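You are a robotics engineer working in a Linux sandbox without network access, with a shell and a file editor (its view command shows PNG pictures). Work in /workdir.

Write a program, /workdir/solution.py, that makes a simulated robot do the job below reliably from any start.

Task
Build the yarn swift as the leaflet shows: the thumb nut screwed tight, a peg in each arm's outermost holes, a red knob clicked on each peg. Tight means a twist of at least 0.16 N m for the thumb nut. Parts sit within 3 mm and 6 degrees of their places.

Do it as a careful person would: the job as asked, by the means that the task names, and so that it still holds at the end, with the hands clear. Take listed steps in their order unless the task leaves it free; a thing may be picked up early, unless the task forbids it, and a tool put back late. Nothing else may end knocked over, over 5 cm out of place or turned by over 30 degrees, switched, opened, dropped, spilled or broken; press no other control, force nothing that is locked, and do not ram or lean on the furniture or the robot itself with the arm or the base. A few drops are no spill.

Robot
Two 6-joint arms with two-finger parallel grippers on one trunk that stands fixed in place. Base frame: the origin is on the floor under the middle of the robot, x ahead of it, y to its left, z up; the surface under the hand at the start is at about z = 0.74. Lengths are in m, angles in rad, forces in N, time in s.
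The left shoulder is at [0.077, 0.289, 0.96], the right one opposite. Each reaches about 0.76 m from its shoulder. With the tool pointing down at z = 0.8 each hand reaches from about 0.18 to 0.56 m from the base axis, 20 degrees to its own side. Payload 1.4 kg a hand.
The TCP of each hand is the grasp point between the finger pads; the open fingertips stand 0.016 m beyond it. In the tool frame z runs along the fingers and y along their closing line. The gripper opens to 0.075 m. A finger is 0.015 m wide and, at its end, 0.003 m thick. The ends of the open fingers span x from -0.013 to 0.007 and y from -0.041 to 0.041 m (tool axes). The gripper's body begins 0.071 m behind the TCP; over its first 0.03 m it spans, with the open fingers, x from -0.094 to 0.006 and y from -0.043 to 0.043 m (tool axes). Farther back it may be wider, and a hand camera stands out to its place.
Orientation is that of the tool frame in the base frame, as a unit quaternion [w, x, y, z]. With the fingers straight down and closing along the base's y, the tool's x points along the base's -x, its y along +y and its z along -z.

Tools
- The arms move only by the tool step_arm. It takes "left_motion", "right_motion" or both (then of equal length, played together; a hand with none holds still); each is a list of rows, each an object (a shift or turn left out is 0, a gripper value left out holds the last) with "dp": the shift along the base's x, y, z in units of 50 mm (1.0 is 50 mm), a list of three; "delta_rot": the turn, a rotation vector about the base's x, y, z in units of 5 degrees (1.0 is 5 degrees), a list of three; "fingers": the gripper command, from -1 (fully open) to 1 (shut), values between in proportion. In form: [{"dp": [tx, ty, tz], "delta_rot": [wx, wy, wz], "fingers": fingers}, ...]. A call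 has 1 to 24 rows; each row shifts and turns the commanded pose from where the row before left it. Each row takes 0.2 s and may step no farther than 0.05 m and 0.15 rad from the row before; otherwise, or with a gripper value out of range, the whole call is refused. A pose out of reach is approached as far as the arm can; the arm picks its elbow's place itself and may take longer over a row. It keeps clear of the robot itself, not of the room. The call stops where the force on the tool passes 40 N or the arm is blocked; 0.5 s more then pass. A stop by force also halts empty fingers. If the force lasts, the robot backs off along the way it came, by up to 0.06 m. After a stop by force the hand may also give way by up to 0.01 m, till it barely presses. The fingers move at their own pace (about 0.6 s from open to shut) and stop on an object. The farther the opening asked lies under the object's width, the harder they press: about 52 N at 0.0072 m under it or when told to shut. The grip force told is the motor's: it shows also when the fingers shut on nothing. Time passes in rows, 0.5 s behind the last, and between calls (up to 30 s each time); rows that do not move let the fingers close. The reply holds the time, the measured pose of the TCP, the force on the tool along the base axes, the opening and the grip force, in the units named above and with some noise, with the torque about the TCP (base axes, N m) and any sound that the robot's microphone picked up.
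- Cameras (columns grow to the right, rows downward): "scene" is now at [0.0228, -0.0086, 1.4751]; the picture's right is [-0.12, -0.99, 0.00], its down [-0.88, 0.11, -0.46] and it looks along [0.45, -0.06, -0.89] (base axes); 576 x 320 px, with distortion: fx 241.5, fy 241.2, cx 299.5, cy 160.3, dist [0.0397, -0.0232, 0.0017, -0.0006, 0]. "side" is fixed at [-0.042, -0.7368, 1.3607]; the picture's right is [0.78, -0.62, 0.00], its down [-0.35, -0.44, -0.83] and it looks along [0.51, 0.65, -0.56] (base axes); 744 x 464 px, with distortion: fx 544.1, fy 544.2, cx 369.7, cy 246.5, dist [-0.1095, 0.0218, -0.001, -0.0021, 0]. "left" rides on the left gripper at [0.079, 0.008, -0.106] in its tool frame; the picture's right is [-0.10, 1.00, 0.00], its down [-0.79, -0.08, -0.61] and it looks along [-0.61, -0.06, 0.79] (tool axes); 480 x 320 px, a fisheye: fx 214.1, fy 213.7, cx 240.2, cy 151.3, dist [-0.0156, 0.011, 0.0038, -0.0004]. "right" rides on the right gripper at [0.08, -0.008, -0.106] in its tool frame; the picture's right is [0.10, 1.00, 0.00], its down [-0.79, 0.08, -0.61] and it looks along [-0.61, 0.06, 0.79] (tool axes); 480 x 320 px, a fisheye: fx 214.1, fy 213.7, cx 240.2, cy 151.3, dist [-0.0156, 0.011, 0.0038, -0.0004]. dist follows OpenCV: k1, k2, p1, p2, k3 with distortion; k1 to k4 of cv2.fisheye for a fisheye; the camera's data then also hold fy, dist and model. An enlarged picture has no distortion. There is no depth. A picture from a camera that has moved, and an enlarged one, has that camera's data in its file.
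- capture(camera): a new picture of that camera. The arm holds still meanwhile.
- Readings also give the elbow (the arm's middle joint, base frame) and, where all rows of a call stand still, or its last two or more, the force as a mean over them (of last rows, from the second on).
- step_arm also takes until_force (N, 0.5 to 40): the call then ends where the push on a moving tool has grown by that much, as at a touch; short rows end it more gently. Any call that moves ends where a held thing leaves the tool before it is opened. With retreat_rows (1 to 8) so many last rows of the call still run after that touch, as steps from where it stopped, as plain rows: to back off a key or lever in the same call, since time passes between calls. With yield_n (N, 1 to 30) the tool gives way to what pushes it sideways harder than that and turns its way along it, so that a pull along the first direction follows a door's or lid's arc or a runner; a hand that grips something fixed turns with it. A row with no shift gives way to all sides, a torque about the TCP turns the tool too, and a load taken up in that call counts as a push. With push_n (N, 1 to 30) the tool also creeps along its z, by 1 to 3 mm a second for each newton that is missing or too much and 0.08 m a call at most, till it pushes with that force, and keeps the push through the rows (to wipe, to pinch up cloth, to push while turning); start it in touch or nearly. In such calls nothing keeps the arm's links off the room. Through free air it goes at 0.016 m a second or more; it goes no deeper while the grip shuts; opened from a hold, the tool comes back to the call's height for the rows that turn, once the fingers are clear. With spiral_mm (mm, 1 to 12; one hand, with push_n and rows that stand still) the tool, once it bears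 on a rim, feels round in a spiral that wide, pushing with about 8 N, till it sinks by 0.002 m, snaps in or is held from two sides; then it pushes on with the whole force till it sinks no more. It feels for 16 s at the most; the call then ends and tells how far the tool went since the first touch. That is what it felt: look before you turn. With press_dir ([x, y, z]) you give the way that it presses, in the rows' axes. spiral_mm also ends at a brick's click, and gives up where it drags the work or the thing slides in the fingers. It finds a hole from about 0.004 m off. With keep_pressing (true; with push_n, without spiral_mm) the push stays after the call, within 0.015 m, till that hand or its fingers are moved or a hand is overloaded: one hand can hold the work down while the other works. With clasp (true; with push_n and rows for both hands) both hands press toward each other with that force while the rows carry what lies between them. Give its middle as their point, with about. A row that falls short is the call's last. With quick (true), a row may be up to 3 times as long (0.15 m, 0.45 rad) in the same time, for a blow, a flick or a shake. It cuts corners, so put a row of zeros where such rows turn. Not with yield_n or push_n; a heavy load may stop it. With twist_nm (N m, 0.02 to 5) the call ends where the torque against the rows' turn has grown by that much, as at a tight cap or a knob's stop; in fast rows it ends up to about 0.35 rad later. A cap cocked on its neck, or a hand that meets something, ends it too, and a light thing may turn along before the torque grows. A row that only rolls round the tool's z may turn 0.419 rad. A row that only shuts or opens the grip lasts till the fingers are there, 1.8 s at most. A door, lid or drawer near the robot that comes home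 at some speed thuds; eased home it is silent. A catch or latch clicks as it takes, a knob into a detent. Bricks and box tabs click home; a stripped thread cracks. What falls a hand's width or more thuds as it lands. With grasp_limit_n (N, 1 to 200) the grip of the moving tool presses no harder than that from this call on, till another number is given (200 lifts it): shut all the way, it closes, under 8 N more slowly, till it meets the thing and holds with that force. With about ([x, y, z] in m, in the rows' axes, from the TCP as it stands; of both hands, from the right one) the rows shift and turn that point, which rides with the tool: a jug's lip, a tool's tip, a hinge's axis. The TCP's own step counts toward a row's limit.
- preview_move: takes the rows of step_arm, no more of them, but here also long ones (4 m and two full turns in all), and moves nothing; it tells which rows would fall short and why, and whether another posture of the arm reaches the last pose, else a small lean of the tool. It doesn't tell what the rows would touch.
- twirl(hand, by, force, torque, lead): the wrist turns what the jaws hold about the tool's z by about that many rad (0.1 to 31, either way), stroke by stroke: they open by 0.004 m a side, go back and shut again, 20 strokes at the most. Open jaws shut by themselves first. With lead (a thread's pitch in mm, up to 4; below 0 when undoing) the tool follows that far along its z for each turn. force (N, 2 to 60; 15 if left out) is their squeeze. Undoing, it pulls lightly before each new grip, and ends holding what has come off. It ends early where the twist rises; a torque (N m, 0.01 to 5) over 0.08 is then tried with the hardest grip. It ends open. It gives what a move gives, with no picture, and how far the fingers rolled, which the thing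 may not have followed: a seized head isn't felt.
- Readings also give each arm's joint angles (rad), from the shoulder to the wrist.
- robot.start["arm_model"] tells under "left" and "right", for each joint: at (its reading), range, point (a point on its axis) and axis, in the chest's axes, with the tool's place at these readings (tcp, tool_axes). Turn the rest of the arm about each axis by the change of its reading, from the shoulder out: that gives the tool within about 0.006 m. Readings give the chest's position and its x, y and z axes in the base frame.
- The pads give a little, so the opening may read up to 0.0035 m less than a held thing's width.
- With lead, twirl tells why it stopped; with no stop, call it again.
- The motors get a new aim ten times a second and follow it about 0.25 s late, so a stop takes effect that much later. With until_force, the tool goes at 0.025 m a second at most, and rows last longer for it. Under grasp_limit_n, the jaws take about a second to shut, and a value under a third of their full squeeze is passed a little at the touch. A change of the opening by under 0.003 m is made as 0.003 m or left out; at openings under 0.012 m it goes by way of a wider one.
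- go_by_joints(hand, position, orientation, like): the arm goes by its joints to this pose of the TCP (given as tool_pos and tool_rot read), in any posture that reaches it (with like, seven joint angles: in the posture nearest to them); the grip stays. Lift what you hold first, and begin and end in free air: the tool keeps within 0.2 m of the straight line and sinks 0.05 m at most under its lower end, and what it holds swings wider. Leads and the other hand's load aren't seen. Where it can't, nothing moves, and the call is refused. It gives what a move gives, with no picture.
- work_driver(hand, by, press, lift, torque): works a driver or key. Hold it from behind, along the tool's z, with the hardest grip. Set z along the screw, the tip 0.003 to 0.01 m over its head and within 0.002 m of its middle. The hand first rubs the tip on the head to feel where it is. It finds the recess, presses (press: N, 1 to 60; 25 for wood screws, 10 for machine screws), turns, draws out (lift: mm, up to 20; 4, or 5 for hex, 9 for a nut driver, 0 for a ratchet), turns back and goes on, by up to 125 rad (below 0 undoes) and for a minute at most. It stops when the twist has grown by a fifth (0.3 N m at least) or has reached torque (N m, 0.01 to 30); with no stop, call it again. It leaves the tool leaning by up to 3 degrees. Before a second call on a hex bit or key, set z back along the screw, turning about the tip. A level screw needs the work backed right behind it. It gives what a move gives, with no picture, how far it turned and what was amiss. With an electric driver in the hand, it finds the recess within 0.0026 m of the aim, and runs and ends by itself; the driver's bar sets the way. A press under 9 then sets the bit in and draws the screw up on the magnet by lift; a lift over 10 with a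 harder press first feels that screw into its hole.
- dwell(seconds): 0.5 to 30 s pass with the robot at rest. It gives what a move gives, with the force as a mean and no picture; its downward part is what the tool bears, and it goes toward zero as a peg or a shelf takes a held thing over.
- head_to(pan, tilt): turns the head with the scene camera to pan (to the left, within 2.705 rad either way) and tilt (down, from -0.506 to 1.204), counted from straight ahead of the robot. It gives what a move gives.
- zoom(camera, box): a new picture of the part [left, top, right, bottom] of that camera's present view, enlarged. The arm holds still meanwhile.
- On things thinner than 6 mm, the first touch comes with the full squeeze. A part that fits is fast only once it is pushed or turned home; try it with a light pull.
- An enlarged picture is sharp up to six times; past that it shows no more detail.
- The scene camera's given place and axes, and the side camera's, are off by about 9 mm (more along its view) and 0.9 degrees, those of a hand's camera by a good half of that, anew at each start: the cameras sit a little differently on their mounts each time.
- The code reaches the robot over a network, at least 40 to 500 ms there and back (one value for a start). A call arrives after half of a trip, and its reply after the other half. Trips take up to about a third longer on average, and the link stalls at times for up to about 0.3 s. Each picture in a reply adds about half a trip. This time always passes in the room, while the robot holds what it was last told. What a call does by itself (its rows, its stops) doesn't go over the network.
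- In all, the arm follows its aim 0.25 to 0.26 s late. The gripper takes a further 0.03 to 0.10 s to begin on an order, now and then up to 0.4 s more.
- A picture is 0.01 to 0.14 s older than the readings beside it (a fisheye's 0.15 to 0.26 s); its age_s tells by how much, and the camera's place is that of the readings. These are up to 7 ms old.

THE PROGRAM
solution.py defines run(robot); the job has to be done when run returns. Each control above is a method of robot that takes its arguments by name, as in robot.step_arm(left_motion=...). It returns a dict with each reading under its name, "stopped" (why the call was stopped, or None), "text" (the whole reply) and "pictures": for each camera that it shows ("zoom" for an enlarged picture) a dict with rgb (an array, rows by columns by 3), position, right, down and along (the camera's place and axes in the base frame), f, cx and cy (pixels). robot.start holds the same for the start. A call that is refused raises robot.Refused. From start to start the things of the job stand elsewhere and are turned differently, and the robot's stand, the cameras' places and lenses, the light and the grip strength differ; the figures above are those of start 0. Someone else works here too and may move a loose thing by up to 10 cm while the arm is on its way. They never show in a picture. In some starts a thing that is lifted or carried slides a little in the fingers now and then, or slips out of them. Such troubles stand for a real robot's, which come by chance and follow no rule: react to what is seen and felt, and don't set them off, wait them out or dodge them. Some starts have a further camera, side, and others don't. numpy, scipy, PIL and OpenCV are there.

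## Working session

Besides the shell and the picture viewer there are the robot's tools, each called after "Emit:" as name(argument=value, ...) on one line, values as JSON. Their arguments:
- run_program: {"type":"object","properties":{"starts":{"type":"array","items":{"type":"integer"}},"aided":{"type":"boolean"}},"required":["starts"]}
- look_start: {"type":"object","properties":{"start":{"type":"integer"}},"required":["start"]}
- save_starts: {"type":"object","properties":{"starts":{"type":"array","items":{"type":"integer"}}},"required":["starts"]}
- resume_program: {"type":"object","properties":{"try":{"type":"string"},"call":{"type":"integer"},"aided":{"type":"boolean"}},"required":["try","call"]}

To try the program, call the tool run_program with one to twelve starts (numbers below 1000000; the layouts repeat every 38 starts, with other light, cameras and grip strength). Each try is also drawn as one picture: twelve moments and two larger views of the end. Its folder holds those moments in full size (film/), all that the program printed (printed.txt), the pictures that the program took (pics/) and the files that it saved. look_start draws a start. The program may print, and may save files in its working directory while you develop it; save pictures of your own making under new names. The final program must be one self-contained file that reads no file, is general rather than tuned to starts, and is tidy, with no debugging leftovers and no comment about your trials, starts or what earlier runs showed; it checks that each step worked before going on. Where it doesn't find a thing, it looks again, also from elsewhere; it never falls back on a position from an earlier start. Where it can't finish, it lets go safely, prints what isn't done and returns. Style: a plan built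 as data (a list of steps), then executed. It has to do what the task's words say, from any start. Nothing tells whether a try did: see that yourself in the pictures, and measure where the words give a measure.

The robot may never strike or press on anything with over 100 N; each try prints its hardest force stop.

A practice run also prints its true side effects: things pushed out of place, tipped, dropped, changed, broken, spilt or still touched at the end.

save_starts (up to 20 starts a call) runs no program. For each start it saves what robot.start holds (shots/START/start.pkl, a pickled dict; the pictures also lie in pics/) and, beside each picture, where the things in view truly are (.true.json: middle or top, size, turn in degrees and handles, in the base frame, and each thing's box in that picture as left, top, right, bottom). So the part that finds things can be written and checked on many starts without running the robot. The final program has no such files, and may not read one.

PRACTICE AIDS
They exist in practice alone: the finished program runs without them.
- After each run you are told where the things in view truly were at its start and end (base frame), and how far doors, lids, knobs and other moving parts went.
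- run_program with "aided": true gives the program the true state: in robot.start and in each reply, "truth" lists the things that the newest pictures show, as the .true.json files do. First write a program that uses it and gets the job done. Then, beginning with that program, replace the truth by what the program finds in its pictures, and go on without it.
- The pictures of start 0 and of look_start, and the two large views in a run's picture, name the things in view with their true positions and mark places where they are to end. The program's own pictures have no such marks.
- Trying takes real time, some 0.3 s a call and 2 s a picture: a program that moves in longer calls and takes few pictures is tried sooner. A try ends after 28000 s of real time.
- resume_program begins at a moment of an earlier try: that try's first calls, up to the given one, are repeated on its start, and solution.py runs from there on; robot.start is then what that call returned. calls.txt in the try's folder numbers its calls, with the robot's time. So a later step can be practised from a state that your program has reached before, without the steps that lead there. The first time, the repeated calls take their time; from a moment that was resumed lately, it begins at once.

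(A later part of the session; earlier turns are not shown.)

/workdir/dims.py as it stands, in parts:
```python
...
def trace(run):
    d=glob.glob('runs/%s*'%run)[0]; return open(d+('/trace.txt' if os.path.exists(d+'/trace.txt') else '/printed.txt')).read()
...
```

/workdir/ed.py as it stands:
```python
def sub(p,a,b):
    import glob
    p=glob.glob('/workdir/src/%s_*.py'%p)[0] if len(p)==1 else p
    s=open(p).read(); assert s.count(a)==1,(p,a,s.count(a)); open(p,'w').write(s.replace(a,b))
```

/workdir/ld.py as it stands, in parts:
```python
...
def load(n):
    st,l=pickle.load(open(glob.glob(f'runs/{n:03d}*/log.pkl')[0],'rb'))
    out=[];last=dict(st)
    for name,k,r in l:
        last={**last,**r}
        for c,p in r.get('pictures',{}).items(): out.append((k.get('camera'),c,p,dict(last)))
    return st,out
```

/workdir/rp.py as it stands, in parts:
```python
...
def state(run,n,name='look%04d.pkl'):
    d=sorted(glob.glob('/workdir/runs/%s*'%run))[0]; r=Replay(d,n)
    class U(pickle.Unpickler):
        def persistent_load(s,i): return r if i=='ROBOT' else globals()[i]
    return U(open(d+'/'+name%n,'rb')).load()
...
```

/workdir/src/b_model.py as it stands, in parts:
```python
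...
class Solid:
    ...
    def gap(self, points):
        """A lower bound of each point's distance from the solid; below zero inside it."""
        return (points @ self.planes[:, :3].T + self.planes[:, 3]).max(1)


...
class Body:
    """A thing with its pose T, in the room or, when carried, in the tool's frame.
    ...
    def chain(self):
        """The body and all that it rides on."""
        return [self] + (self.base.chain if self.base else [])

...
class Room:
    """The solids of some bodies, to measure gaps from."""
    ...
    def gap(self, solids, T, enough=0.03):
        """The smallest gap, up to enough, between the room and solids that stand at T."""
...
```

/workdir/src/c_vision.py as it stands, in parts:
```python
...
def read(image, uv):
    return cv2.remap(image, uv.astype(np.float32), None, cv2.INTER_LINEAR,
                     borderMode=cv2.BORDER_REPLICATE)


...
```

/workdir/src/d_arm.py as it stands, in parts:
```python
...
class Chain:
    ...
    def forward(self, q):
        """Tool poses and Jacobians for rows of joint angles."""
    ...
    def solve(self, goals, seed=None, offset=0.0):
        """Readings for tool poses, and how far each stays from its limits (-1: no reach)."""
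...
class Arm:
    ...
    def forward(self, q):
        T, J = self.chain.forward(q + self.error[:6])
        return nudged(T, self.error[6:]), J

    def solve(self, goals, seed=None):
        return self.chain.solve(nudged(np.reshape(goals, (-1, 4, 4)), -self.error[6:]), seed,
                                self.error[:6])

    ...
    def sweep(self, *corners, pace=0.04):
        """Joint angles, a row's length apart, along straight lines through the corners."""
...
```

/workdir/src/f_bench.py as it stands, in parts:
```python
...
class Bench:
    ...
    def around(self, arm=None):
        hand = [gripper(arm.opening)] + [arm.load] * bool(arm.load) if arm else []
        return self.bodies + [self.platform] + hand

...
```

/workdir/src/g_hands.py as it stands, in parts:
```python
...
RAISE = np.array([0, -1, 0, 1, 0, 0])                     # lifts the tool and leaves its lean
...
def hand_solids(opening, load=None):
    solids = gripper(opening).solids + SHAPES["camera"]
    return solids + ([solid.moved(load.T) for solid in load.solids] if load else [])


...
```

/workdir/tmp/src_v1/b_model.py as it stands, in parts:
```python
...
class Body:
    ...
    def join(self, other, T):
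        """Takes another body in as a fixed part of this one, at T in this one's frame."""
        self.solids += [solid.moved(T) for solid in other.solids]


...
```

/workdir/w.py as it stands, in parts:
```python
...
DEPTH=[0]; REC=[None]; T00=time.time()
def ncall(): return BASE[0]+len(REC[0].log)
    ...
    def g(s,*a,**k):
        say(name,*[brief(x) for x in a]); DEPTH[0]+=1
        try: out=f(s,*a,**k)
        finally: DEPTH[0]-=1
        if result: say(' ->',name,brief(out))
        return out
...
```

```bash
cd /workdir && cat src/i_plan.py; cat w.py; cat v.sh; cat rp.py; cat mk.py
```

```text
# --------------------------------------------------------------------------- the job

class Builder(Fitter):
    """The steps of the plan. Each one returns at once if its result stands already."""

    def __init__(self, robot):
        super().__init__(robot)
        self.sited = self.tight = False
        self.site = None

    def plan_for(self, part, seats):
        """The best way to bring a part to a seat; the lower arm has to suit the upper one too."""
        goals = [(0, base.T @ seat) for base, seat in seats]
        for k, (_, T) in enumerate(goals if part.kind == "lower arm" else []):
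            with supposing(part, T):
                plans = [self.plan_for(bar, [(part, flat(0, 0, 0, np.pi / 2))])
                         for bar in self.loose("upper arm")]
            goals[k] = min([20.0] + [plan.cost for plan in plans]), T
        return self.choose(part, goals, FITS[part.kind][2])

    def best_turn(self, kind, planner):
        """The turn of the arms, most often none, after which the planner finds the best plan."""
        angles = {"upper arm": (30, -30, 60, -60, 90), "peg": (90, -90, 180), "knob": (90, -90, 180)}
        rotor, best = (self.built("lower arm") or self.all("foot"))[0], (np.inf, 0, Plan(np.inf))
        for angle in np.array((0, *angles.get(kind, ()))) * DEG:
            extra = (2 + abs(angle) / 2) * (angle != 0)
            if best[0] > extra + 4:
                with supposing(rotor, rotor.T @ flat(0, 0, 0, angle)):
                    for plan in planner():
                        best = min(best, (plan.cost + extra, angle, plan), key=lambda b: b[0])
        return best[1:]

    def fetch(self, kind):
        """Takes a loose part to its seat, or does what has to come before that."""
        parts, seats = self.loose(kind), self.seats(kind)
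        ready = [part for part in parts if kind == "peg" or not part.askew]
        angle, plan = self.best_turn(kind, lambda: (self.plan_for(part, seats) for part in ready))
        if plan.cost == np.inf:
            self.relocate(parts[0])
        elif angle:
            self.turn_arms(angle)
        elif self.take(plan):
            self.insert(plan.arm, *seats[plan.seat])

    def carry_on(self, arm):
        """Tries once more to fit the part that a hand is left holding; then takes it anew."""
        part, seats = arm.load, self.seats(arm.load.kind)
        angle, plan = self.best_turn(part.kind, lambda: [self.choose_put(
            arm, [(0, base.T @ seat) for base, seat in seats], FITS[part.kind][2])])
        if plan.cost == np.inf or part.tries >= (4 if part.kind == "peg" else 2):
            self.put_aside(arm)
        elif angle:
            self.turn_arms(angle)
        else:
            self.insert(arm, *seats[plan.seat])

    def build(self, kind, count=1):
        """Sees to it that so many parts of a kind are in their seats."""
        for _ in range(12):
            if len(self.built(kind)) >= count:
                return
            holder = next((arm for arm in self.arms if arm.load), None)
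            if holder and holder.load.kind != kind:
                self.put_aside(holder)
            elif not holder and not self.loose(kind):
                self.survey(kind)
                if not self.loose(kind) and len(self.built(kind)) < count:
                    raise Setback(f"no {kind} is to be seen")
            else:
                if kind in ("peg", "knob"):               # over a foot the arms bear a push
                    self.align_arms(np.pi / 2, 8 * DEG)
                self.carry_on(holder) if holder else self.fetch(kind)
        raise Setback(f"the {kind} cannot be taken")

    def find_parts(self):
        """Finds the board and the parts; after a setback, checks what was known of them."""
        if not self.bodies:
            self.robot.head_to(pan=-0.05, tilt=1.0)
        else:
            self.take_stock()
        if not self.all("foot") and not self.site or not all(arm.calibrated for arm in self.arms):
            self.survey()
            if not self.all("foot") or not all(arm.calibrated for arm in self.arms):
                raise Setback("the pictures do not show enough to begin")

    def sites(self, foot, cross):
        """Poses near the foot's own where the swift has room and the hands reach it, with costs."""
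        clutter, tall = self.clutter(foot, cross), self.clutter(foot, above=0.05)
        spokes = np.linspace(-0.125, 0.125, 11)[:, None, None] * [X, Y]
        hubs = []
        for shift in itertools.product(np.arange(-0.042, 0.043, 0.014), repeat=2):
            hub, far = foot.p + (*shift, 0), np.hypot(*shift)
            near, farther = sorted(arm.chain.distance(hub) for arm in self.arms)
            if far < 0.043:
                hubs.append((50 * max(0, near - 0.41) + 10 * max(0, farther - 0.5) + 8 * far
                             + 300 * max(0, 0.205 - tall(hub)) + 15 * max(0, 0.13 - clutter(hub)), hub))
        hubs = sorted(hubs, key=lambda h: h[0])
        for cost, hub in hubs[:3] + [h for h in hubs[3:] if np.allclose(h[1], foot.p)]:
            for angle in np.arange(-45, 91, 15) * DEG:
                T = flat(*hub, yaw_of(foot.T) + angle)
                if clutter(apply(T, spokes)).min() > 0.03:
                    yield cost + 0.3 * abs(angle) + 1.0 * (not np.allclose(T, foot.T, atol=1e-3)), T

    def site_foot(self):
        """Shifts and turns the foot a little, if the hands reach it much better that way."""
        while not self.sited:
            holder = next((arm for arm in self.arms if arm.load), None)
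            if holder:
                self.set_down(holder, self.site)
                self.sited = True
                return
            if not self.all("foot") or not self.all("cross foot"):
                self.survey()
            foot, cross, sites = self.one("foot"), self.one("cross foot"), []
            for cost, T in self.sites(foot, cross):
                with supposing(foot, T):
                    sites.append((cost + min(30, self.plan_for(cross, self.seats(cross.kind)).cost), T))
            plan = self.choose(foot, sites, 0.01)
            best = min(sites, key=lambda site: site[0], default=(0, foot.T))[1]
            self.sited = plan.cost == np.inf or np.allclose(best, foot.T, atol=1e-3)
            if not self.sited:
                self.site = [sites[plan.seat]]
                self.take(plan)

    def clear_nook(self):
        """Moves the small parts that the arms would shut in, or that lean under them."""
        for _ in range(8):
            hub = self.one("foot").p
            parts = [part for part in self.loose("nut") + self.loose("knob")
                     if np.linalg.norm(part.p - hub) < 0.2 and (part.p[0] < 0.3 or part.askew)]
            if not parts or self.built("cross foot") or any(arm.load for arm in self.arms):
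                return
            self.relocate(parts[0])

    def tighten(self):
        if not self.tight:
            self.screw(self.built("nut")[0])
            self.tight = True

    def align_arms(self, period=np.pi, within=3 * DEG):
        """Turns the lower arm into line with the foot, or with either foot."""
        self.turn_arms(wrap(yaw_of(self.one("foot").T) - yaw_of(self.one("lower arm").T), period), within)

    def review(self):
        self.take_stock()
        if self.missing():
            raise Setback(f"a {self.missing()[0]} is not in its place")

    def recover(self):
        """Takes all push off the hands, frees empty ones and lifts them clear."""
        for arm in self.arms:
            if arm.T[2, 3] < TOP + 0.2:
                with contextlib.suppress(Setback, self.robot.Refused):
                    arm.follow([arm.q], free=False)
                    if arm.load is None:
                        arm.grip(arm.opening + 0.014)
                    lowest = min(apply(arm.T, s.corners)[:, 2].min() for s in hand_solids(0, arm.load))
                    arm.move(shifted(arm.T, Z * np.clip(TOP + 0.1 - lowest, 0.02, 0.09)), pace=0.015)

    def give_up(self):
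        """Sets down what the hands hold and takes them away."""
        for arm in self.arms:
            with contextlib.suppress(Setback, self.robot.Refused):
                if arm.load is not None:
                    self.put_aside(arm)
        with contextlib.suppress(Setback, self.robot.Refused):
            self.park()


PLAN = [
    ("find the parts", Builder.find_parts),
    ("set the foot within reach", Builder.site_foot),
    ("clear the room for the swift", Builder.clear_nook),
    ("lap the cross foot over the foot", Builder.build, "cross foot"),
    ("put the spacer on the bolt", Builder.build, "spacer"),
    ("put the washer on the bolt", Builder.build, "washer"),
    ("put the arm with its notch up on the bolt", Builder.build, "lower arm"),
    ("lap the other arm over it", Builder.build, "upper arm"),
    ("put the thumb nut on the bolt", Builder.build, "nut"),
    ("screw the thumb nut tight", Builder.tighten),
    *[(f"push peg {n} into an outermost hole", Builder.build, "peg", n) for n in (1, 2, 3, 4)],
    *[(f"click knob {n} onto a peg", Builder.build, "knob", n) for n in (1, 2, 3, 4)],
    ("turn the arms into line with the feet", Builder.align_arms),
    ("take the hands away and check the swift", Builder.review),
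]
TRIES = 6


def run(robot):
    """Works through the plan; after a setback it goes through it again from the top."""
    builder, setbacks, index = Builder(robot), Counter(), 0
    while index < len(PLAN):
        name, action, *arguments = PLAN[index]
        try:
            action(builder, *arguments)
            index += 1
        except (Setback, robot.Refused) as trouble:
            print(f"{name}: {trouble}")
            setbacks[name] += 1
            builder.recover()
            if setbacks[name] == TRIES:
                builder.give_up()
                print("Not done:", "; ".join(step[0] for step in PLAN[index:]))
                return
            index = 0
    print("The yarn swift is built.")
import traceback,os
NAMES={'foot':'swift foot','cross foot':'cross foot','spacer':'swift spacer','washer':'thrust washer','nut':'thumb nut','peg':'swift peg','knob':'peg knob','lower arm':'swift arm','upper arm':'swift arm'}
DEPTH=[0]; REC=[None]; T00=time.time()
def ncall(): return BASE[0]+len(REC[0].log)
def say(*a): print('%4d'%ncall(),' '*DEPTH[0]+' '.join(str(x) for x in a))
def brief(x):
    if isinstance(x,Arm): return x.hand
    if isinstance(x,Body): return '%s@%s'%(x.kind,np.round(x.p*1000).astype(int).tolist())
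    if isinstance(x,Plan):
        if x.cost==np.inf: return 'NOPLAN'
        if x.stance is None: return 'put c%.1f'%x.cost
        G=inv(x.stance)@x.at; z=G[:3,2]
        return '<c%.1f %s %s pitch %d along %d roll %d tilt %d>'%(x.cost,x.arm.hand,brief(x.part),round(np.degrees(np.arctan2(z[0],-z[2]))),apply(G,PADS)[0]*1000,np.degrees(np.arcsin(G[2,1])),tilt_of(x.part.T)/DEG)
    if isinstance(x,(float,np.floating)): return '%.3f'%x
    if isinstance(x,(bool,int,str,np.bool_)): return str(x)
    return ''
def traced(cls,name,result=False):
    f=getattr(cls,name)
    def g(s,*a,**k):
        say(name,*[brief(x) for x in a]); DEPTH[0]+=1
        try: out=f(s,*a,**k)
        finally: DEPTH[0]-=1
        if result: say(' ->',name,brief(out))
        return out
    setattr(cls,name,g)
for n in 'take push_arms slide_down press_peg press_knob'.split(): traced(Fitter,n,True)
for n in 'let_go set_down put_aside relocate turn_arms line_up insert screw'.split(): traced(Fitter,n)
for n in 'survey view_from'.split(): traced(Hands,n)
for n in 'inspect forget'.split(): traced(Bench,n)
for n in 'recover give_up'.split(): traced(Builder,n)
def terr(body,arm):
    tru=[r.get('truth') for n,k,r in REC[0].log[-2:] if r.get('truth')]
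    T=arm.T@body.T if body.carried else body.T
    h=0.09 if body.kind=='foot' else extent(body.kind)[1]
    c=apply(T,Z*h/2); ts=[t for x in tru for t in x if t['name']==NAMES.get(body.kind) and 'centre' in t]
    if not ts: return ''
    t=min(ts,key=lambda t:np.linalg.norm(t['centre']-c)); s='E%s'%np.round((c-t['centre'])*1000).astype(int).tolist()
    if body.kind in BARS and 'yaw' in t: s+='y%.0f'%(wrap(yaw_of(T)-t['yaw']*DEG,np.pi)/DEG)
    if 'tilt' in t: s+='t%.0f/%.0f'%(tilt_of(T)/DEG,min(t['tilt'],180-t['tilt']))
    return s.replace(' ','')
def short(v): return '['+' '.join('%.1f'%x for x in v).replace('-0.0','0').replace('0.0','0')+']' if np.abs(v).max()<9.95 else '['+' '.join('%.0f'%x for x in v)+']'
def shown(sight,bodies):
    if not OVERLAYS: return
    ims=[overlay(sight,bodies,k,1,step=4) for k in range(len(sight.views))]
    H=max(i.shape[0] for i in ims); im=np.hstack([np.pad(i,((0,H-i.shape[0]),(0,0),(0,0))) for i in ims])
    Image.fromarray(im).save('o%04d.jpg'%ncall(),quality=90)
_look=Bench.look
def _look2(b,arm,close=None,free=(),wide=False):
    old=[x.T.copy() for x in free]; T0=arm.T; keep=[]; sh=b.shoot
    if STATES: pre=io.BytesIO(); _P(pre).dump((b,(arm,close,list(free),wide)))
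    b.shoot=lambda *a,**k:(keep.append(sh(*a,**k)),keep[-1])[1]
    try: return _look(b,arm,close,free,wide)
    finally:
        del b.shoot
        if STATES: open('look%04d.pkl'%ncall(),'wb').write(pre.getvalue())
        if keep:
            shown(keep[0],b.around(arm))
            say('look',short(err(arm.T,T0)),'board %.2f'%b.bodies[0].support,*['| %s %s %.2f/%d %s'%(x.kind,short(untwist(inv(o)@x.T)*np.r_[[1000]*3,[57.3]*3]),x.support,x.seen,terr(x,arm)) for x,o in zip(free,old)])
Bench.look=_look2
_cal=Bench.calibrate
def _cal2(b,arm):
    m=arm.mount; s=_cal(b,arm); shown(s,b.around(arm)); say('calibrate',arm.hand,fmt(inv(m)@arm.mount),'off',short(err(arm.T,arm.reading))); return s
Bench.calibrate=_cal2
_ov=Bench.overview
def _ov2(b):
    s=_ov(b); shown(s,b.around()); return s
Bench.overview=_ov2
_find=Search.find
def _find2(s,kinds,sure=0.55):
    out=_find(s,kinds,sure)
    if kinds: say('find',sure,*['| %s t%d %.2f %s'%(brief(x),tilt_of(x.T)/DEG,x.support,terr(x,None)) for x in out],'MISSING' if len(out)<len(kinds) else '')
    return out
Search.find=_find2
_send=Arm.send
def _send2(a,aims,grip=None,**k):
    n=len(REC[0].log)
    try: return _send(a,aims,grip,**k)
    finally:
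        for _,kk,r in REC[0].log[n:]:
            odd={x:r[x] for x in r if x=='heard' or (x=='stopped' and r[x]) or 'hand out' in x}
            if odd: say('!!',a.hand,str(odd)[:200])
        if grip is not None and len(aims)==1: say('grip',brief(float(grip)),'->%.4f'%a.opening)
Arm.send=_send2
_follow=Arm.follow
def _follow2(a,path,grip=None,free=True,push=0.0,**k):
    r=_follow(a,path,grip,free,push,**k)
    if not free: say('push' if push else 'soft',push or '','short of goal',short(err(a.forward(path[-1])[0][0],a.T)),'F',short(np.array(r[a.hand+'_force'])),'tz %.2f'%a.twist,'open %.4f'%a.opening)
    return r
Arm.follow=_follow2
_trim=Arm.trim
def _trim2(a,goal,point,slack,rounds=6):
    n=ncall(); e0=err(goal@pose(point),a.T@pose(point)); out=_trim(a,goal,point,slack,rounds)
    say('trim',ncall()-n,'x',short(e0),'->',short(err(goal@pose(point),a.T@pose(point))),'left %.1f'%out); return out
Arm.trim=_trim2
_travel=Hands.travel
def _travel2(b,arm,goal,grip=None):
    pre=io.BytesIO(); _P(pre).dump((b,(arm,goal,grip)))
    try: _travel(b,arm,goal,grip)
    except Setback: open('travel%04d.pkl'%ncall(),'wb').write(pre.getvalue()); raise
    say('travel',arm.hand,np.round(goal[:3,3]*1000).astype(int).tolist(),'off',short(err(goal,arm.T)))
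Hands.travel=_travel2
class Stop(BaseException): pass
_run=run
def run(robot):
    global Builder
    r=REC[0]=Rec(robot); made=Builder
    if RESUME:
        b,_=restore(r,*RESUME); factory=lambda r:b
    else: factory=made
    done=[0]
    for k,(name,action,*a) in enumerate(PLAN):
        def step(b,*a,action=action,name=name,k=k):
            globals()['Builder']=made
            if ncall()>done[0]:
                done[0]=ncall(); checkpoint(b,'real %.0fs'%(time.time()-T00))
            if k>=UNTIL or ncall()>MAXCALLS: raise Stop()
            n=ncall(); action(b,*a)
            if ncall()>n: print('#### done:',name,ncall()-n,'calls')
        PLAN[k]=(name,step,*a)
    done[0]=BASE[0]; Builder=factory
    global TRIES; TRIES=min(TRIES,MAXTRIES)
    try: _run(r)
    except Stop: print('stopped')
    except Exception: traceback.print_exc(file=sys.stdout)
    finally:
        for n,k,x in r.log:
            for p in x.get('pictures',{}).values(): p['rgb']=cv2.imencode('.png',np.asarray(p['rgb']))[1] if SAVEPICS else None
        r.save(); print('total calls',ncall(),'real %.0fs'%(time.time()-T00))
import sys
#!/bin/bash
# v.sh RUN FROM TO [grep] : log lines for calls FROM..TO, free-body details shortened
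f=$(ls -d /workdir/runs/$1*|head -1)/printed.txt
awk -v a=$2 -v b=$3 '{ if ($1 ~ /^[0-9]+$/) n=$1; if (n>=a && n<=b) print }' $f | sed -e 's/short of goal //' -e 's/lower arm/LA/g' -e 's/upper arm/UA/g' -e 's/cross foot/CF/g' | grep -E "${4:-.}" | cut -c1-${W:-220}
exec(open('dev.py').read())
import sys
class Replay(Rec):
    def __init__(s,d,n):
        s.start,log=pickle.load(open(d+'/log.pkl','rb')); s.full=log; s.log=[]
        base=0
        import re
        m=re.findall(r"RESUME=\('[^']*', ?(\d+)\)",open(d+'/solution.py').read()); s.base=int(m[-1]) if m else 0
        k=n-s.base; s.q=[]
        while k>0 and log[k-1][0] in('capture','zoom'):
            s.q.insert(0,log[k-1]); k-=1
        s.truth=[t for _,_,r in s.q for t in r.get('truth',[])]
    def __getattr__(s,n):
        if n not in('capture','zoom'): raise AttributeError(n)
        def f(**k):
            while s.q[0][0]!=n: s.q.pop(0)
            r=copy.deepcopy(s.q.pop(0)[2])
            for p in r['pictures'].values():
                if p['rgb'].ndim<3: p['rgb']=cv2.imdecode(p['rgb'],1)
            return r
        return f
def state(run,n,name='look%04d.pkl'):
    d=sorted(glob.glob('/workdir/runs/%s*'%run))[0]; r=Replay(d,n)
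    class U(pickle.Unpickler):
        def persistent_load(s,i): return r if i=='ROBOT' else globals()[i]
    return U(open(d+'/'+name%n,'rb')).load()
def sv(sight,bodies,scale=1):
    ims=[overlay(sight,bodies,k,scale,step=4) for k in range(len(sight.views))]
    H=max(i.shape[0] for i in ims); Image.fromarray(np.hstack([np.pad(i,((0,H-i.shape[0]),(0,0),(0,0))) for i in ims])).save('tmp/m.png')
"""python3 mk.py -> final solution.py ; python3 mk.py w [NAME=value ...] -> with dev wrapper"""
import sys,glob
s=''.join(open(f).read() for f in sorted(glob.glob('/workdir/src/[a-z]_*.py')))
if len(sys.argv)>1:
    s+='\n\n'+open('/workdir/kit.py').read()+'\nRESUME=None;UNTIL=99;MAXCALLS=2500;MAXTRIES=9;OVERLAYS=1;STATES=1;SAVEPICS=1\n'+'\n'.join(sys.argv[2:])+'\n'+open('/workdir/w.py').read()
    if sys.argv[1]!='w': s+=open(sys.argv[1]).read()
open('/workdir/solution.py','w').write(s)
compile(s,'solution.py','exec')
```

```bash
cd /workdir && cat kit.py dev.py ed.py dry.sh tru.py; ls runs/032*/travel*; cat t21.py | head -40
```

```text
import pickle,time
np.set_printoptions(precision=2, suppress=True, linewidth=200)
class Rec:
    def __init__(s,robot): s.r=robot; s.start=robot.start; s.Refused=robot.Refused; s.log=[]
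    def __getattr__(s,n):
        if n.startswith('__') or n=='r': raise AttributeError(n)
        def f(**k):
            r=getattr(s.r,n)(**k); s.log.append((n,k,r)); return r
        return f
    def save(s): pickle.dump((s.start,s.log),open('log.pkl','wb'))
def down(p,yaw=0,pitch=0): return pose(p,turn(Z*yaw*DEG)@turn(-Y*pitch*DEG)@np.diag([-1.,1,-1]))
def err(goal,T): return pose_errors(goal[None],T[None])[0]*np.r_[[1000]*3,[57.3]*3]
def truth_bodies(truth):
    out=[]; seen=set()
    w=[t for t in truth if t['name']=='thrust washer'][0]['centre']; o=np.array([w[0]+.01,w[1]-.19,.749])
    for t in truth:
        if 'yaw' not in t or (t['name'],tuple(t['centre'])) in seen: continue
        seen.add((t['name'],tuple(t['centre'])))
        c=np.array(t['centre']); n=t['name']; yaw=t['yaw']*DEG
        k={'cross foot':'cross foot','swift spacer':'spacer','thrust washer':'washer','thumb nut':'nut','swift peg':'peg','peg knob':'knob'}.get(n)
        if n=='swift arm': k='upper arm' if t['tilt']>90 else 'lower arm'
        if not k: continue
        R=turn(Z*yaw)
        if 5<t['tilt']<170:
            d=c-o; out_=np.array([-1.,0,0]) if d[0]<-140 else np.array([1.,0,0]) if d[0]>160 else np.array([0,np.sign(d[1]),0])
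            out_=np.array([-1.,0,0]) if d[0]<-.14 else np.array([1.,0,0]) if d[0]>.16 else out_
            if t['tilt']>80: out_=heading(yaw)
            R=turn(np.cross(Z,out_)*t['tilt']*DEG)@turn(Z*np.arctan2(out_[1],out_[0]))
        out.append(Body(k,pose(c-R[:,2]*t['size'][2]/2,R),spread([3,3,.5],[.3,.3,3])))
    return [Body('board',flat(*o)),Body('foot',flat(*o,-45*DEG),spread([3,3,.5],[.3,.3,3]))]+out
def overlay(s,bodies,k=0,scale=2,reach=3,crop=None,step=4):
    v=s.views[k]; im=cv2.resize(v.rgb.astype(np.uint8),None,fx=scale,fy=scale,interpolation=cv2.INTER_CUBIC)
    o=Outline(v,s.place(bodies),None,step)
    if len(o.P):
        off,ok=o.measure(v,reach)
        for uv,d,f in zip(o.uv,off,ok):
            u,w=((uv+0.5)*scale-0.5).round().astype(int)
            im[max(w-(scale>1),0):w+1,max(u-(scale>1),0):u+1]=(0,0,255) if f and abs(d)<1.3 else (255,0,255)
    if crop: im=im[crop[1]*scale:crop[3]*scale,crop[0]*scale:crop[2]*scale]
    return im
def fmt(T): d=untwist(T); return '%s mm %s deg'%(np.round(d[:3]*1000,1),np.round(d[3:]/DEG,2))
from PIL import Image
NPIC=[0]
def show(sight,bodies,tag=''):
    ims=[overlay(sight,bodies,k,1,step=4) for k in range(len(sight.views))]
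    H=max(i.shape[0] for i in ims); im=np.hstack([np.pad(i,((0,H-i.shape[0]),(0,0),(0,0))) for i in ims])
    NPIC[0]+=1; Image.fromarray(im).save('o%02d_%s.png'%(NPIC[0],tag))
def tr(r,name): return [(np.round(np.array(t['centre'])*1000),t['yaw'],t['tilt']) for t in r.get('truth',[]) if t['name']==name]
import io
class _P(pickle.Pickler):
    def persistent_id(s,o):
        if isinstance(o,Rec): return 'ROBOT'
        if isinstance(o,type) and globals().get(o.__name__) is o and o.__module__ not in ('builtins',) and not o.__module__.startswith(('numpy','scipy')): return o.__name__
def checkpoint(b,tag,extra=None):
    n=BASE[0]+len(b.robot.log); f=open('state_%d.pkl'%n,'wb')
    _P(f).dump((b,extra)); print('== checkpoint',tag,'call',n)
BASE=[0]
def restore(r,run,n):
    import glob
    class U(pickle.Unpickler):
        def persistent_load(s,i): return r if i=='ROBOT' else globals()[i]
    BASE[0]=n; return U(open(glob.glob('/workdir/runs/%s/state_%d.pkl'%(run,n))[0],'rb')).load()
import glob,pickle,time,json
for _f in sorted(glob.glob('/workdir/src/[a-z]_*.py')): exec(compile(open(_f).read(),_f,'exec'))
from mont import mont
from ld import load
np.set_printoptions(precision=2, suppress=True, linewidth=200)
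def q2T(d,h):
    q=d[h+'_tool_rot']; return pose(d[h+'_tool_pos'],Rotation.from_quat([*q[1:],q[0]]).as_matrix())
exec(open('/workdir/kit.py').read())
def all_truth(s):
    th={}
    for f in glob.glob(f'shots/{s}/pics/*.true.json'):
        for t in json.load(open(f))['things']:
            if 'centre' in t: th[(t['name'],tuple(t['centre']))]=t
    return list(th.values())
def sub(p,a,b):
    import glob
    p=glob.glob('/workdir/src/%s_*.py'%p)[0] if len(p)==1 else p
    s=open(p).read(); assert s.count(a)==1,(p,a,s.count(a)); open(p,'w').write(s.replace(a,b))
#!/bin/bash
# dry.sh S... : planner dry run on two cores
cd /workdir; A=(); B=(); i=0; for s in "$@"; do if (( i++ % 2 )); then B+=($s); else A+=($s); fi; done
(OMP_NUM_THREADS=1 python3 t7.py ${A[@]} > tmp/a.txt 2>&1 & OMP_NUM_THREADS=1 python3 t7.py ${B[@]} > tmp/b.txt 2>&1; wait)
cat tmp/a.txt tmp/b.txt | sed -e 's/ along 0 roll 0//g; s/ along 0 roll -0//g; s/pitch /p/g; s/along /a/g; s/roll /r/g; s/ r0\]/]/g' | cut -c1-900
"""tru.py RUN FROM TO names.. : true poses of the things nearest to the moving hand, call by call"""
exec(open('dev.py').read())
import sys,re
d=sorted(glob.glob('runs/%s*'%sys.argv[1]))[0]; st,log=pickle.load(open(d+'/log.pkl','rb'))
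m=re.findall(r"^RESUME=\('[^']*', ?(\d+)\)",open(d+'/solution.py').read(),re.M); base=int(m[-1]) if m else 0
p=None
for i,(n,k,r) in enumerate(log,base+1):
    if n=='step_arm': h='left' if 'left_motion' in k else 'right'; p=np.array(r[h+'_tool_pos'])
    if int(sys.argv[2])<=i<=int(sys.argv[3]) and n=='step_arm':
        out=[]
        for name in sys.argv[4:]:
            ts=[t for t in r.get('truth',[]) if name in t['name'] and 'centre' in t]
            if ts: t=min(ts,key=lambda t:np.linalg.norm(t['centre']-p)); out.append('%s %s t%d y%d'%(name,np.round(np.array(t['centre'])*1000).astype(int).tolist(),t['tilt'],t['yaw']))
        print(i,'F',np.round(r[h+'_force']).astype(int).tolist(),*out,r.get('heard',''))
runs/032_start0/travel0171.pkl
runs/032_start0/travel0669.pkl
runs/032_start15/travel0551.pkl
runs/032_start15/travel0554.pkl
runs/032_start15/travel0557.pkl
runs/032_start6/travel0198.pkl
runs/032_start7/travel0185.pkl
runs/032_start7/travel0188.pkl
runs/032_start7/travel0563.pkl
exec(open('rp.py').read())
for run in ('032_start0','032_start7','032_start15'):
    for h in (0,1):
        L=[]
        for f in sorted(glob.glob('runs/%s/look*.pkl'%run))[::2]:
            class U(pickle.Unpickler):
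                def persistent_load(s,i): return None if i=='ROBOT' else globals()[i]
            b,a=U(open(f,'rb')).load()
            if a[0] is b.arms[h]: L.append(b.arms[h].lag*1000)
        L=np.array(L); w=(L[:,1]-L[:,0])/2; m=L.mean(1)
        print(run,h,len(L),'half width',*['%d/%d/%d'%tuple(np.percentile(w[:,j],[5,50,97])) for j in range(6)],' mean',*['%d/%d/%d'%tuple(np.percentile(m[:,j],[3,50,97])) for j in range(6)])
```

```bash
cd /workdir && python3 - <<'E'
from ed import sub
sub('w.py',"def say(*a): print('%4d'%ncall(),' '*DEPTH[0]+' '.join(str(x) for x in a))",
"""TRACE=open('trace.txt','w',buffering=1); _print=print
def say(*a): TRACE.write('%4d '%ncall()+' '*DEPTH[0]+' '.join(str(x) for x in a)+'\\n')
def print(*a,**k):
    s=' '.join(str(x) for x in a); TRACE.write(s+'\\n')
    if not s.startswith(('####','==')): _print('%4d'%ncall(),s[:200])""")
sub('v.sh','f=$(ls -d /workdir/runs/$1*|head -1)/printed.txt','d=$(ls -d /workdir/runs/$1*|head -1); f=$d/trace.txt; [ -f $f ] || f=$d/printed.txt')
E
cat > t22.py <<'E'
exec(open('rp.py').read())
def why(run,n):
    b,(arm,goal,grip)=state(run,n,'travel%04d.pkl')
    q,margin=arm.solve(goal)
    print(run,n,arm.hand,'from',np.round(arm.T[:3,3]*1000),'q',arm.q,'to',np.round(goal[:3,3]*1000),'q',q[0],'margin',margin,'load',arm.load and arm.load.kind)
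    solids=hand_solids(max(arm.opening,grip or 0),arm.load)
    things=b.around()+[Body('leaflet',b.bodies[0].T)]
    o=[a for a in b.arms if a is not arm][0]; g=Body('gripper',o.T); g.solids=hand_solids(o.opening,o.load); things.append(g)
    ends=np.array([arm.q,q[0]]); poses,J=arm.forward(ends)
    heights, rates = poses[:, 2, 3], np.maximum(J[:, 2] @ RAISE, 0.1)
    room=b.room(arm=arm); allowed=np.array([room.gap(solids,T)-0.002 for T in poses]); print(' allowed',allowed*1000,'rates',rates)
    for level in np.arange(heights.min(), heights.max() + 0.2, 0.04):
        high = ends + np.outer(np.maximum(level - heights, 0) / rates, RAISE)
        high = np.clip(high, np.minimum(arm.chain.low + 0.03, ends), np.maximum(arm.chain.high - 0.03, ends))
        corners = [c for c, end in zip(high, ends) if np.abs(c - end).max() > 1e-3] + [ends[1]]
        worst=(1,)
        P=arm.forward(arm.sweep(*corners, pace=0.015))[0]
        for k,T in enumerate(P):
            away = np.linalg.norm(poses[:, :3, 3] - T[:3, 3], axis=1)
            need = min(0.018, *(allowed + 0.2 * np.maximum(away - 0.03, 0)))
            s=room.gap(solids,T,need)-need
            if s<worst[0]: worst=(s,k,T,need)
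        T=worst[2]; w=min(things,key=lambda t:Room([t]).gap(solids,T))
        print('  level %.2f short %.1f need %.1f at %d/%d'%(level,worst[0]*1000,worst[3]*1000,worst[1],len(P)),np.round(T[:3,3]*1000),w.kind)
for f in sorted(glob.glob('runs/032*/travel*.pkl')):
    if f.endswith(('554.pkl','557.pkl')): continue
    why(f.split('/')[1],int(f[-8:-4]))
b,_=state('032_start0',171,'travel%04d.pkl'); print(b.arms[0].chain.low,b.arms[0].chain.high)
E
python3 t22.py
```

```text
032_start0 171 right from [ 625. -322.  802.] q [-0.09  1.17  0.72  1.04  1.65  1.46] to [468. -62. 874.] q [ 0.54  0.87  0.99  1.11  1.49 -0.27] margin [0.43] load upper arm
 allowed [12.08  9.79] rates [0.49 0.45]
  level 0.80 short -27.0 need 18.0 at 23/46 [ 548. -161.  841.] lower arm
  level 0.84 short -26.1 need 18.0 at 16/49 [ 578. -220.  851.] foot
  level 0.88 short -9.5 need 16.9 at 3/53 [ 613. -321.  855.] lower arm
  level 0.92 short -9.5 need 16.9 at 3/59 [ 613. -321.  855.] lower arm
  level 0.96 short -10.2 need 17.8 at 3/64 [ 612. -321.  860.] lower arm
  level 1.00 short -11.0 need 17.6 at 3/70 [ 612. -321.  859.] lower arm
  level 1.04 short -9.7 need 17.5 at 3/75 [ 614. -321.  858.] lower arm
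032_start0 669 right from [ 249. -381. 1026.] q [-0.45 -0.12  1.75  1.45  1.51 -0.05] to [343.  36. 937.] q [ 0.86  0.27  1.75  0.48  1.48 -0.07] margin [0.47] load knob
 allowed [28.    3.38] rates [0.22 0.32]
  level 0.94 short -52.8 need 18.0 at 28/41 [ 393. -122.  958.] gripper
  level 0.98 short -49.2 need 16.8 at 32/42 [356. -51. 978.] gripper
  level 1.02 short -51.8 need 18.0 at 28/42 [ 341.  -88. 1007.] gripper
  level 1.06 short -33.7 need 18.0 at 29/44 [ 307.  -89. 1035.] gripper
  level 1.10 short -28.2 need 11.4 at 37/43 [312.  -1. 989.] gripper
  level 1.14 short -29.8 need 13.1 at 36/43 [303. -12. 985.] gripper
  level 1.18 short -31.6 need 15.1 at 37/45 [294. -23. 983.] gripper
  level 1.22 short -32.8 need 17.5 at 37/46 [285. -34. 980.] gripper
032_start15 551 left from [ 249.  365. 1021.] q [-0.38 -0.16  1.8   1.44  1.54  0.03] to [289.  49. 808.] q [ 0.76  0.15  2.5  -0.13  1.29 -0.24] margin [0.35] load None
 allowed [28.   10.31] rates [0.21 0.21]
  level 0.81 short -25.8 need 17.4 at 26/32 [327.  97. 831.] upper arm
  level 0.85 short -26.5 need 18.0 at 20/35 [334. 173. 892.] knob
  level 0.89 short -27.7 need 18.0 at 26/38 [287. 125. 883.] knob
  level 0.93 short -23.5 need 18.0 at 23/38 [263. 157. 882.] knob
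  level 0.97 short -13.0 need 18.0 at 28/40 [190. 147. 851.] platform
  level 1.01 short -37.4 need 18.0 at 28/43 [157. 179. 857.] platform
  level 1.05 short -43.0 need 18.0 at 33/49 [153. 183. 851.] platform
  level 1.09 short -46.8 need 18.0 at 36/52 [150. 186. 846.] platform
  level 1.13 short -47.9 need 18.0 at 40/57 [145. 192. 846.] platform
  level 1.17 short -46.3 need 18.0 at 42/59 [140. 197. 847.] platform
  level 1.21 short -46.3 need 18.0 at 42/59 [140. 197. 847.] platform
032_start6 198 right from [ 557. -156.  784.] q [ 0.2   1.14  0.86  1.05  1.15 -1.36] to [415.  81. 871.] q [ 0.77  0.87  1.05  0.86  1.54 -0.02] margin [0.68] load upper arm
 allowed [10.19  9.9 ] rates [0.49 0.45]
  level 0.78 short -27.0 need 18.0 at 9/21 [504. -41. 824.] lower arm
  level 0.82 short -27.0 need 18.0 at 7/23 [527. -98. 834.] peg
  level 0.86 short -22.2 need 14.9 at 3/26 [ 547. -158.  837.] lower arm
  level 0.90 short -22.2 need 14.9 at 3/31 [ 547. -158.  837.] lower arm
  level 0.94 short -21.4 need 15.9 at 3/36 [ 546. -158.  842.] lower arm
  level 0.98 short -22.2 need 15.7 at 3/40 [ 546. -158.  841.] lower arm
  level 1.02 short -21.5 need 15.6 at 3/45 [ 548. -157.  840.] lower arm
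  level 1.06 short -18.2 need 16.0 at 3/50 [ 552. -157.  843.] lower arm
032_start7 185 right from [ 464. -277.  797.] q [-0.01  0.71  1.6   0.84  1.65  1.68] to [398. -28. 870.] q [0.64 0.73 1.25 1.01 1.55 0.5 ] margin [0.53] load upper arm
 allowed [16.51  9.79] rates [0.39 0.43]
  level 0.80 short -47.3 need 18.0 at 19/36 [ 445. -130.  837.] leaflet
  level 0.84 short -34.4 need 18.0 at 24/39 [ 435. -119.  857.] leaflet
  level 0.88 short -19.3 need 18.0 at 29/43 [ 425. -108.  878.] leaflet
  level 0.92 short -11.2 need 18.0 at 3/49 [ 451. -277.  849.] lower arm
  level 0.96 short -8.7 need 18.0 at 2/54 [ 454. -277.  840.] lower arm
  level 1.00 short -9.4 need 18.0 at 3/59 [ 449. -277.  853.] lower arm
  level 1.04 short -10.0 need 18.0 at 3/65 [ 450. -277.  852.] lower arm
032_start7 188 right from [ 463. -278.  867.] q [-0.01  0.6   1.48  1.07  1.65  1.67] to [ 250. -380. 1020.] q [-0.41 -0.07  1.75  1.44  1.52  0.08] margin [0.09] load upper arm
 allowed [20.95 28.  ] rates [0.39 0.24]
  level 0.87 short 0.0 need 18.0 at 0/24 [ 456. -283.  876.] board
  level 0.91 short 0.0 need 18.0 at 0/27 [ 458. -278.  880.] board
  level 0.95 short 0.0 need 18.0 at 0/30 [ 458. -278.  880.] board
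  level 0.99 short 0.0 need 18.0 at 0/33 [ 458. -278.  880.] board
  level 1.03 short 0.0 need 18.0 at 0/37 [ 458. -278.  880.] board
  level 1.07 short 0.0 need 18.0 at 0/41 [ 459. -278.  881.] board
  level 1.11 short 0.0 need 18.0 at 0/44 [ 460. -278.  881.] board
  level 1.15 short 0.0 need 18.0 at 0/47 [ 461. -278.  882.] board
  level 1.19 short 0.0 need 18.0 at 0/49 [ 461. -278.  881.] board
032_start7 563 right from [ 228. -275.  801.] q [-0.09 -0.01  2.62  0.66  1.04 -1.79] to [376. 122. 939.] q [ 0.9   0.76  0.94  0.92  1.43 -0.  ] margin [0.6] load knob
 allowed [14.59 18.  ] rates [0.18 0.44]
  level 0.80 short -25.3 need 18.0 at 14/41 [ 362. -197.  851.] knob
  level 0.84 short -25.4 need 18.0 at 20/44 [ 359. -176.  890.] knob
  level 0.88 short -47.8 need 18.0 at 6/50 [ 145. -268.  847.] platform
  level 0.92 short -48.0 need 18.0 at 7/56 [ 131. -266.  849.] platform
  level 0.96 short -47.9 need 18.0 at 8/62 [ 120. -266.  854.] platform
  level 1.00 short -47.9 need 18.0 at 8/63 [ 120. -266.  854.] platform
  level 1.04 short -47.9 need 18.0 at 8/65 [ 120. -266.  854.] platform
  level 1.08 short -47.9 need 18.0 at 8/66 [ 120. -266.  854.] platform
  level 1.12 short -47.9 need 18.0 at 8/67 [ 120. -266.  854.] platform
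[-2.58 -0.2   0.34 -1.54  0.03 -2.06] [3.02 2.06 3.05 1.54 3.11 2.06]
```

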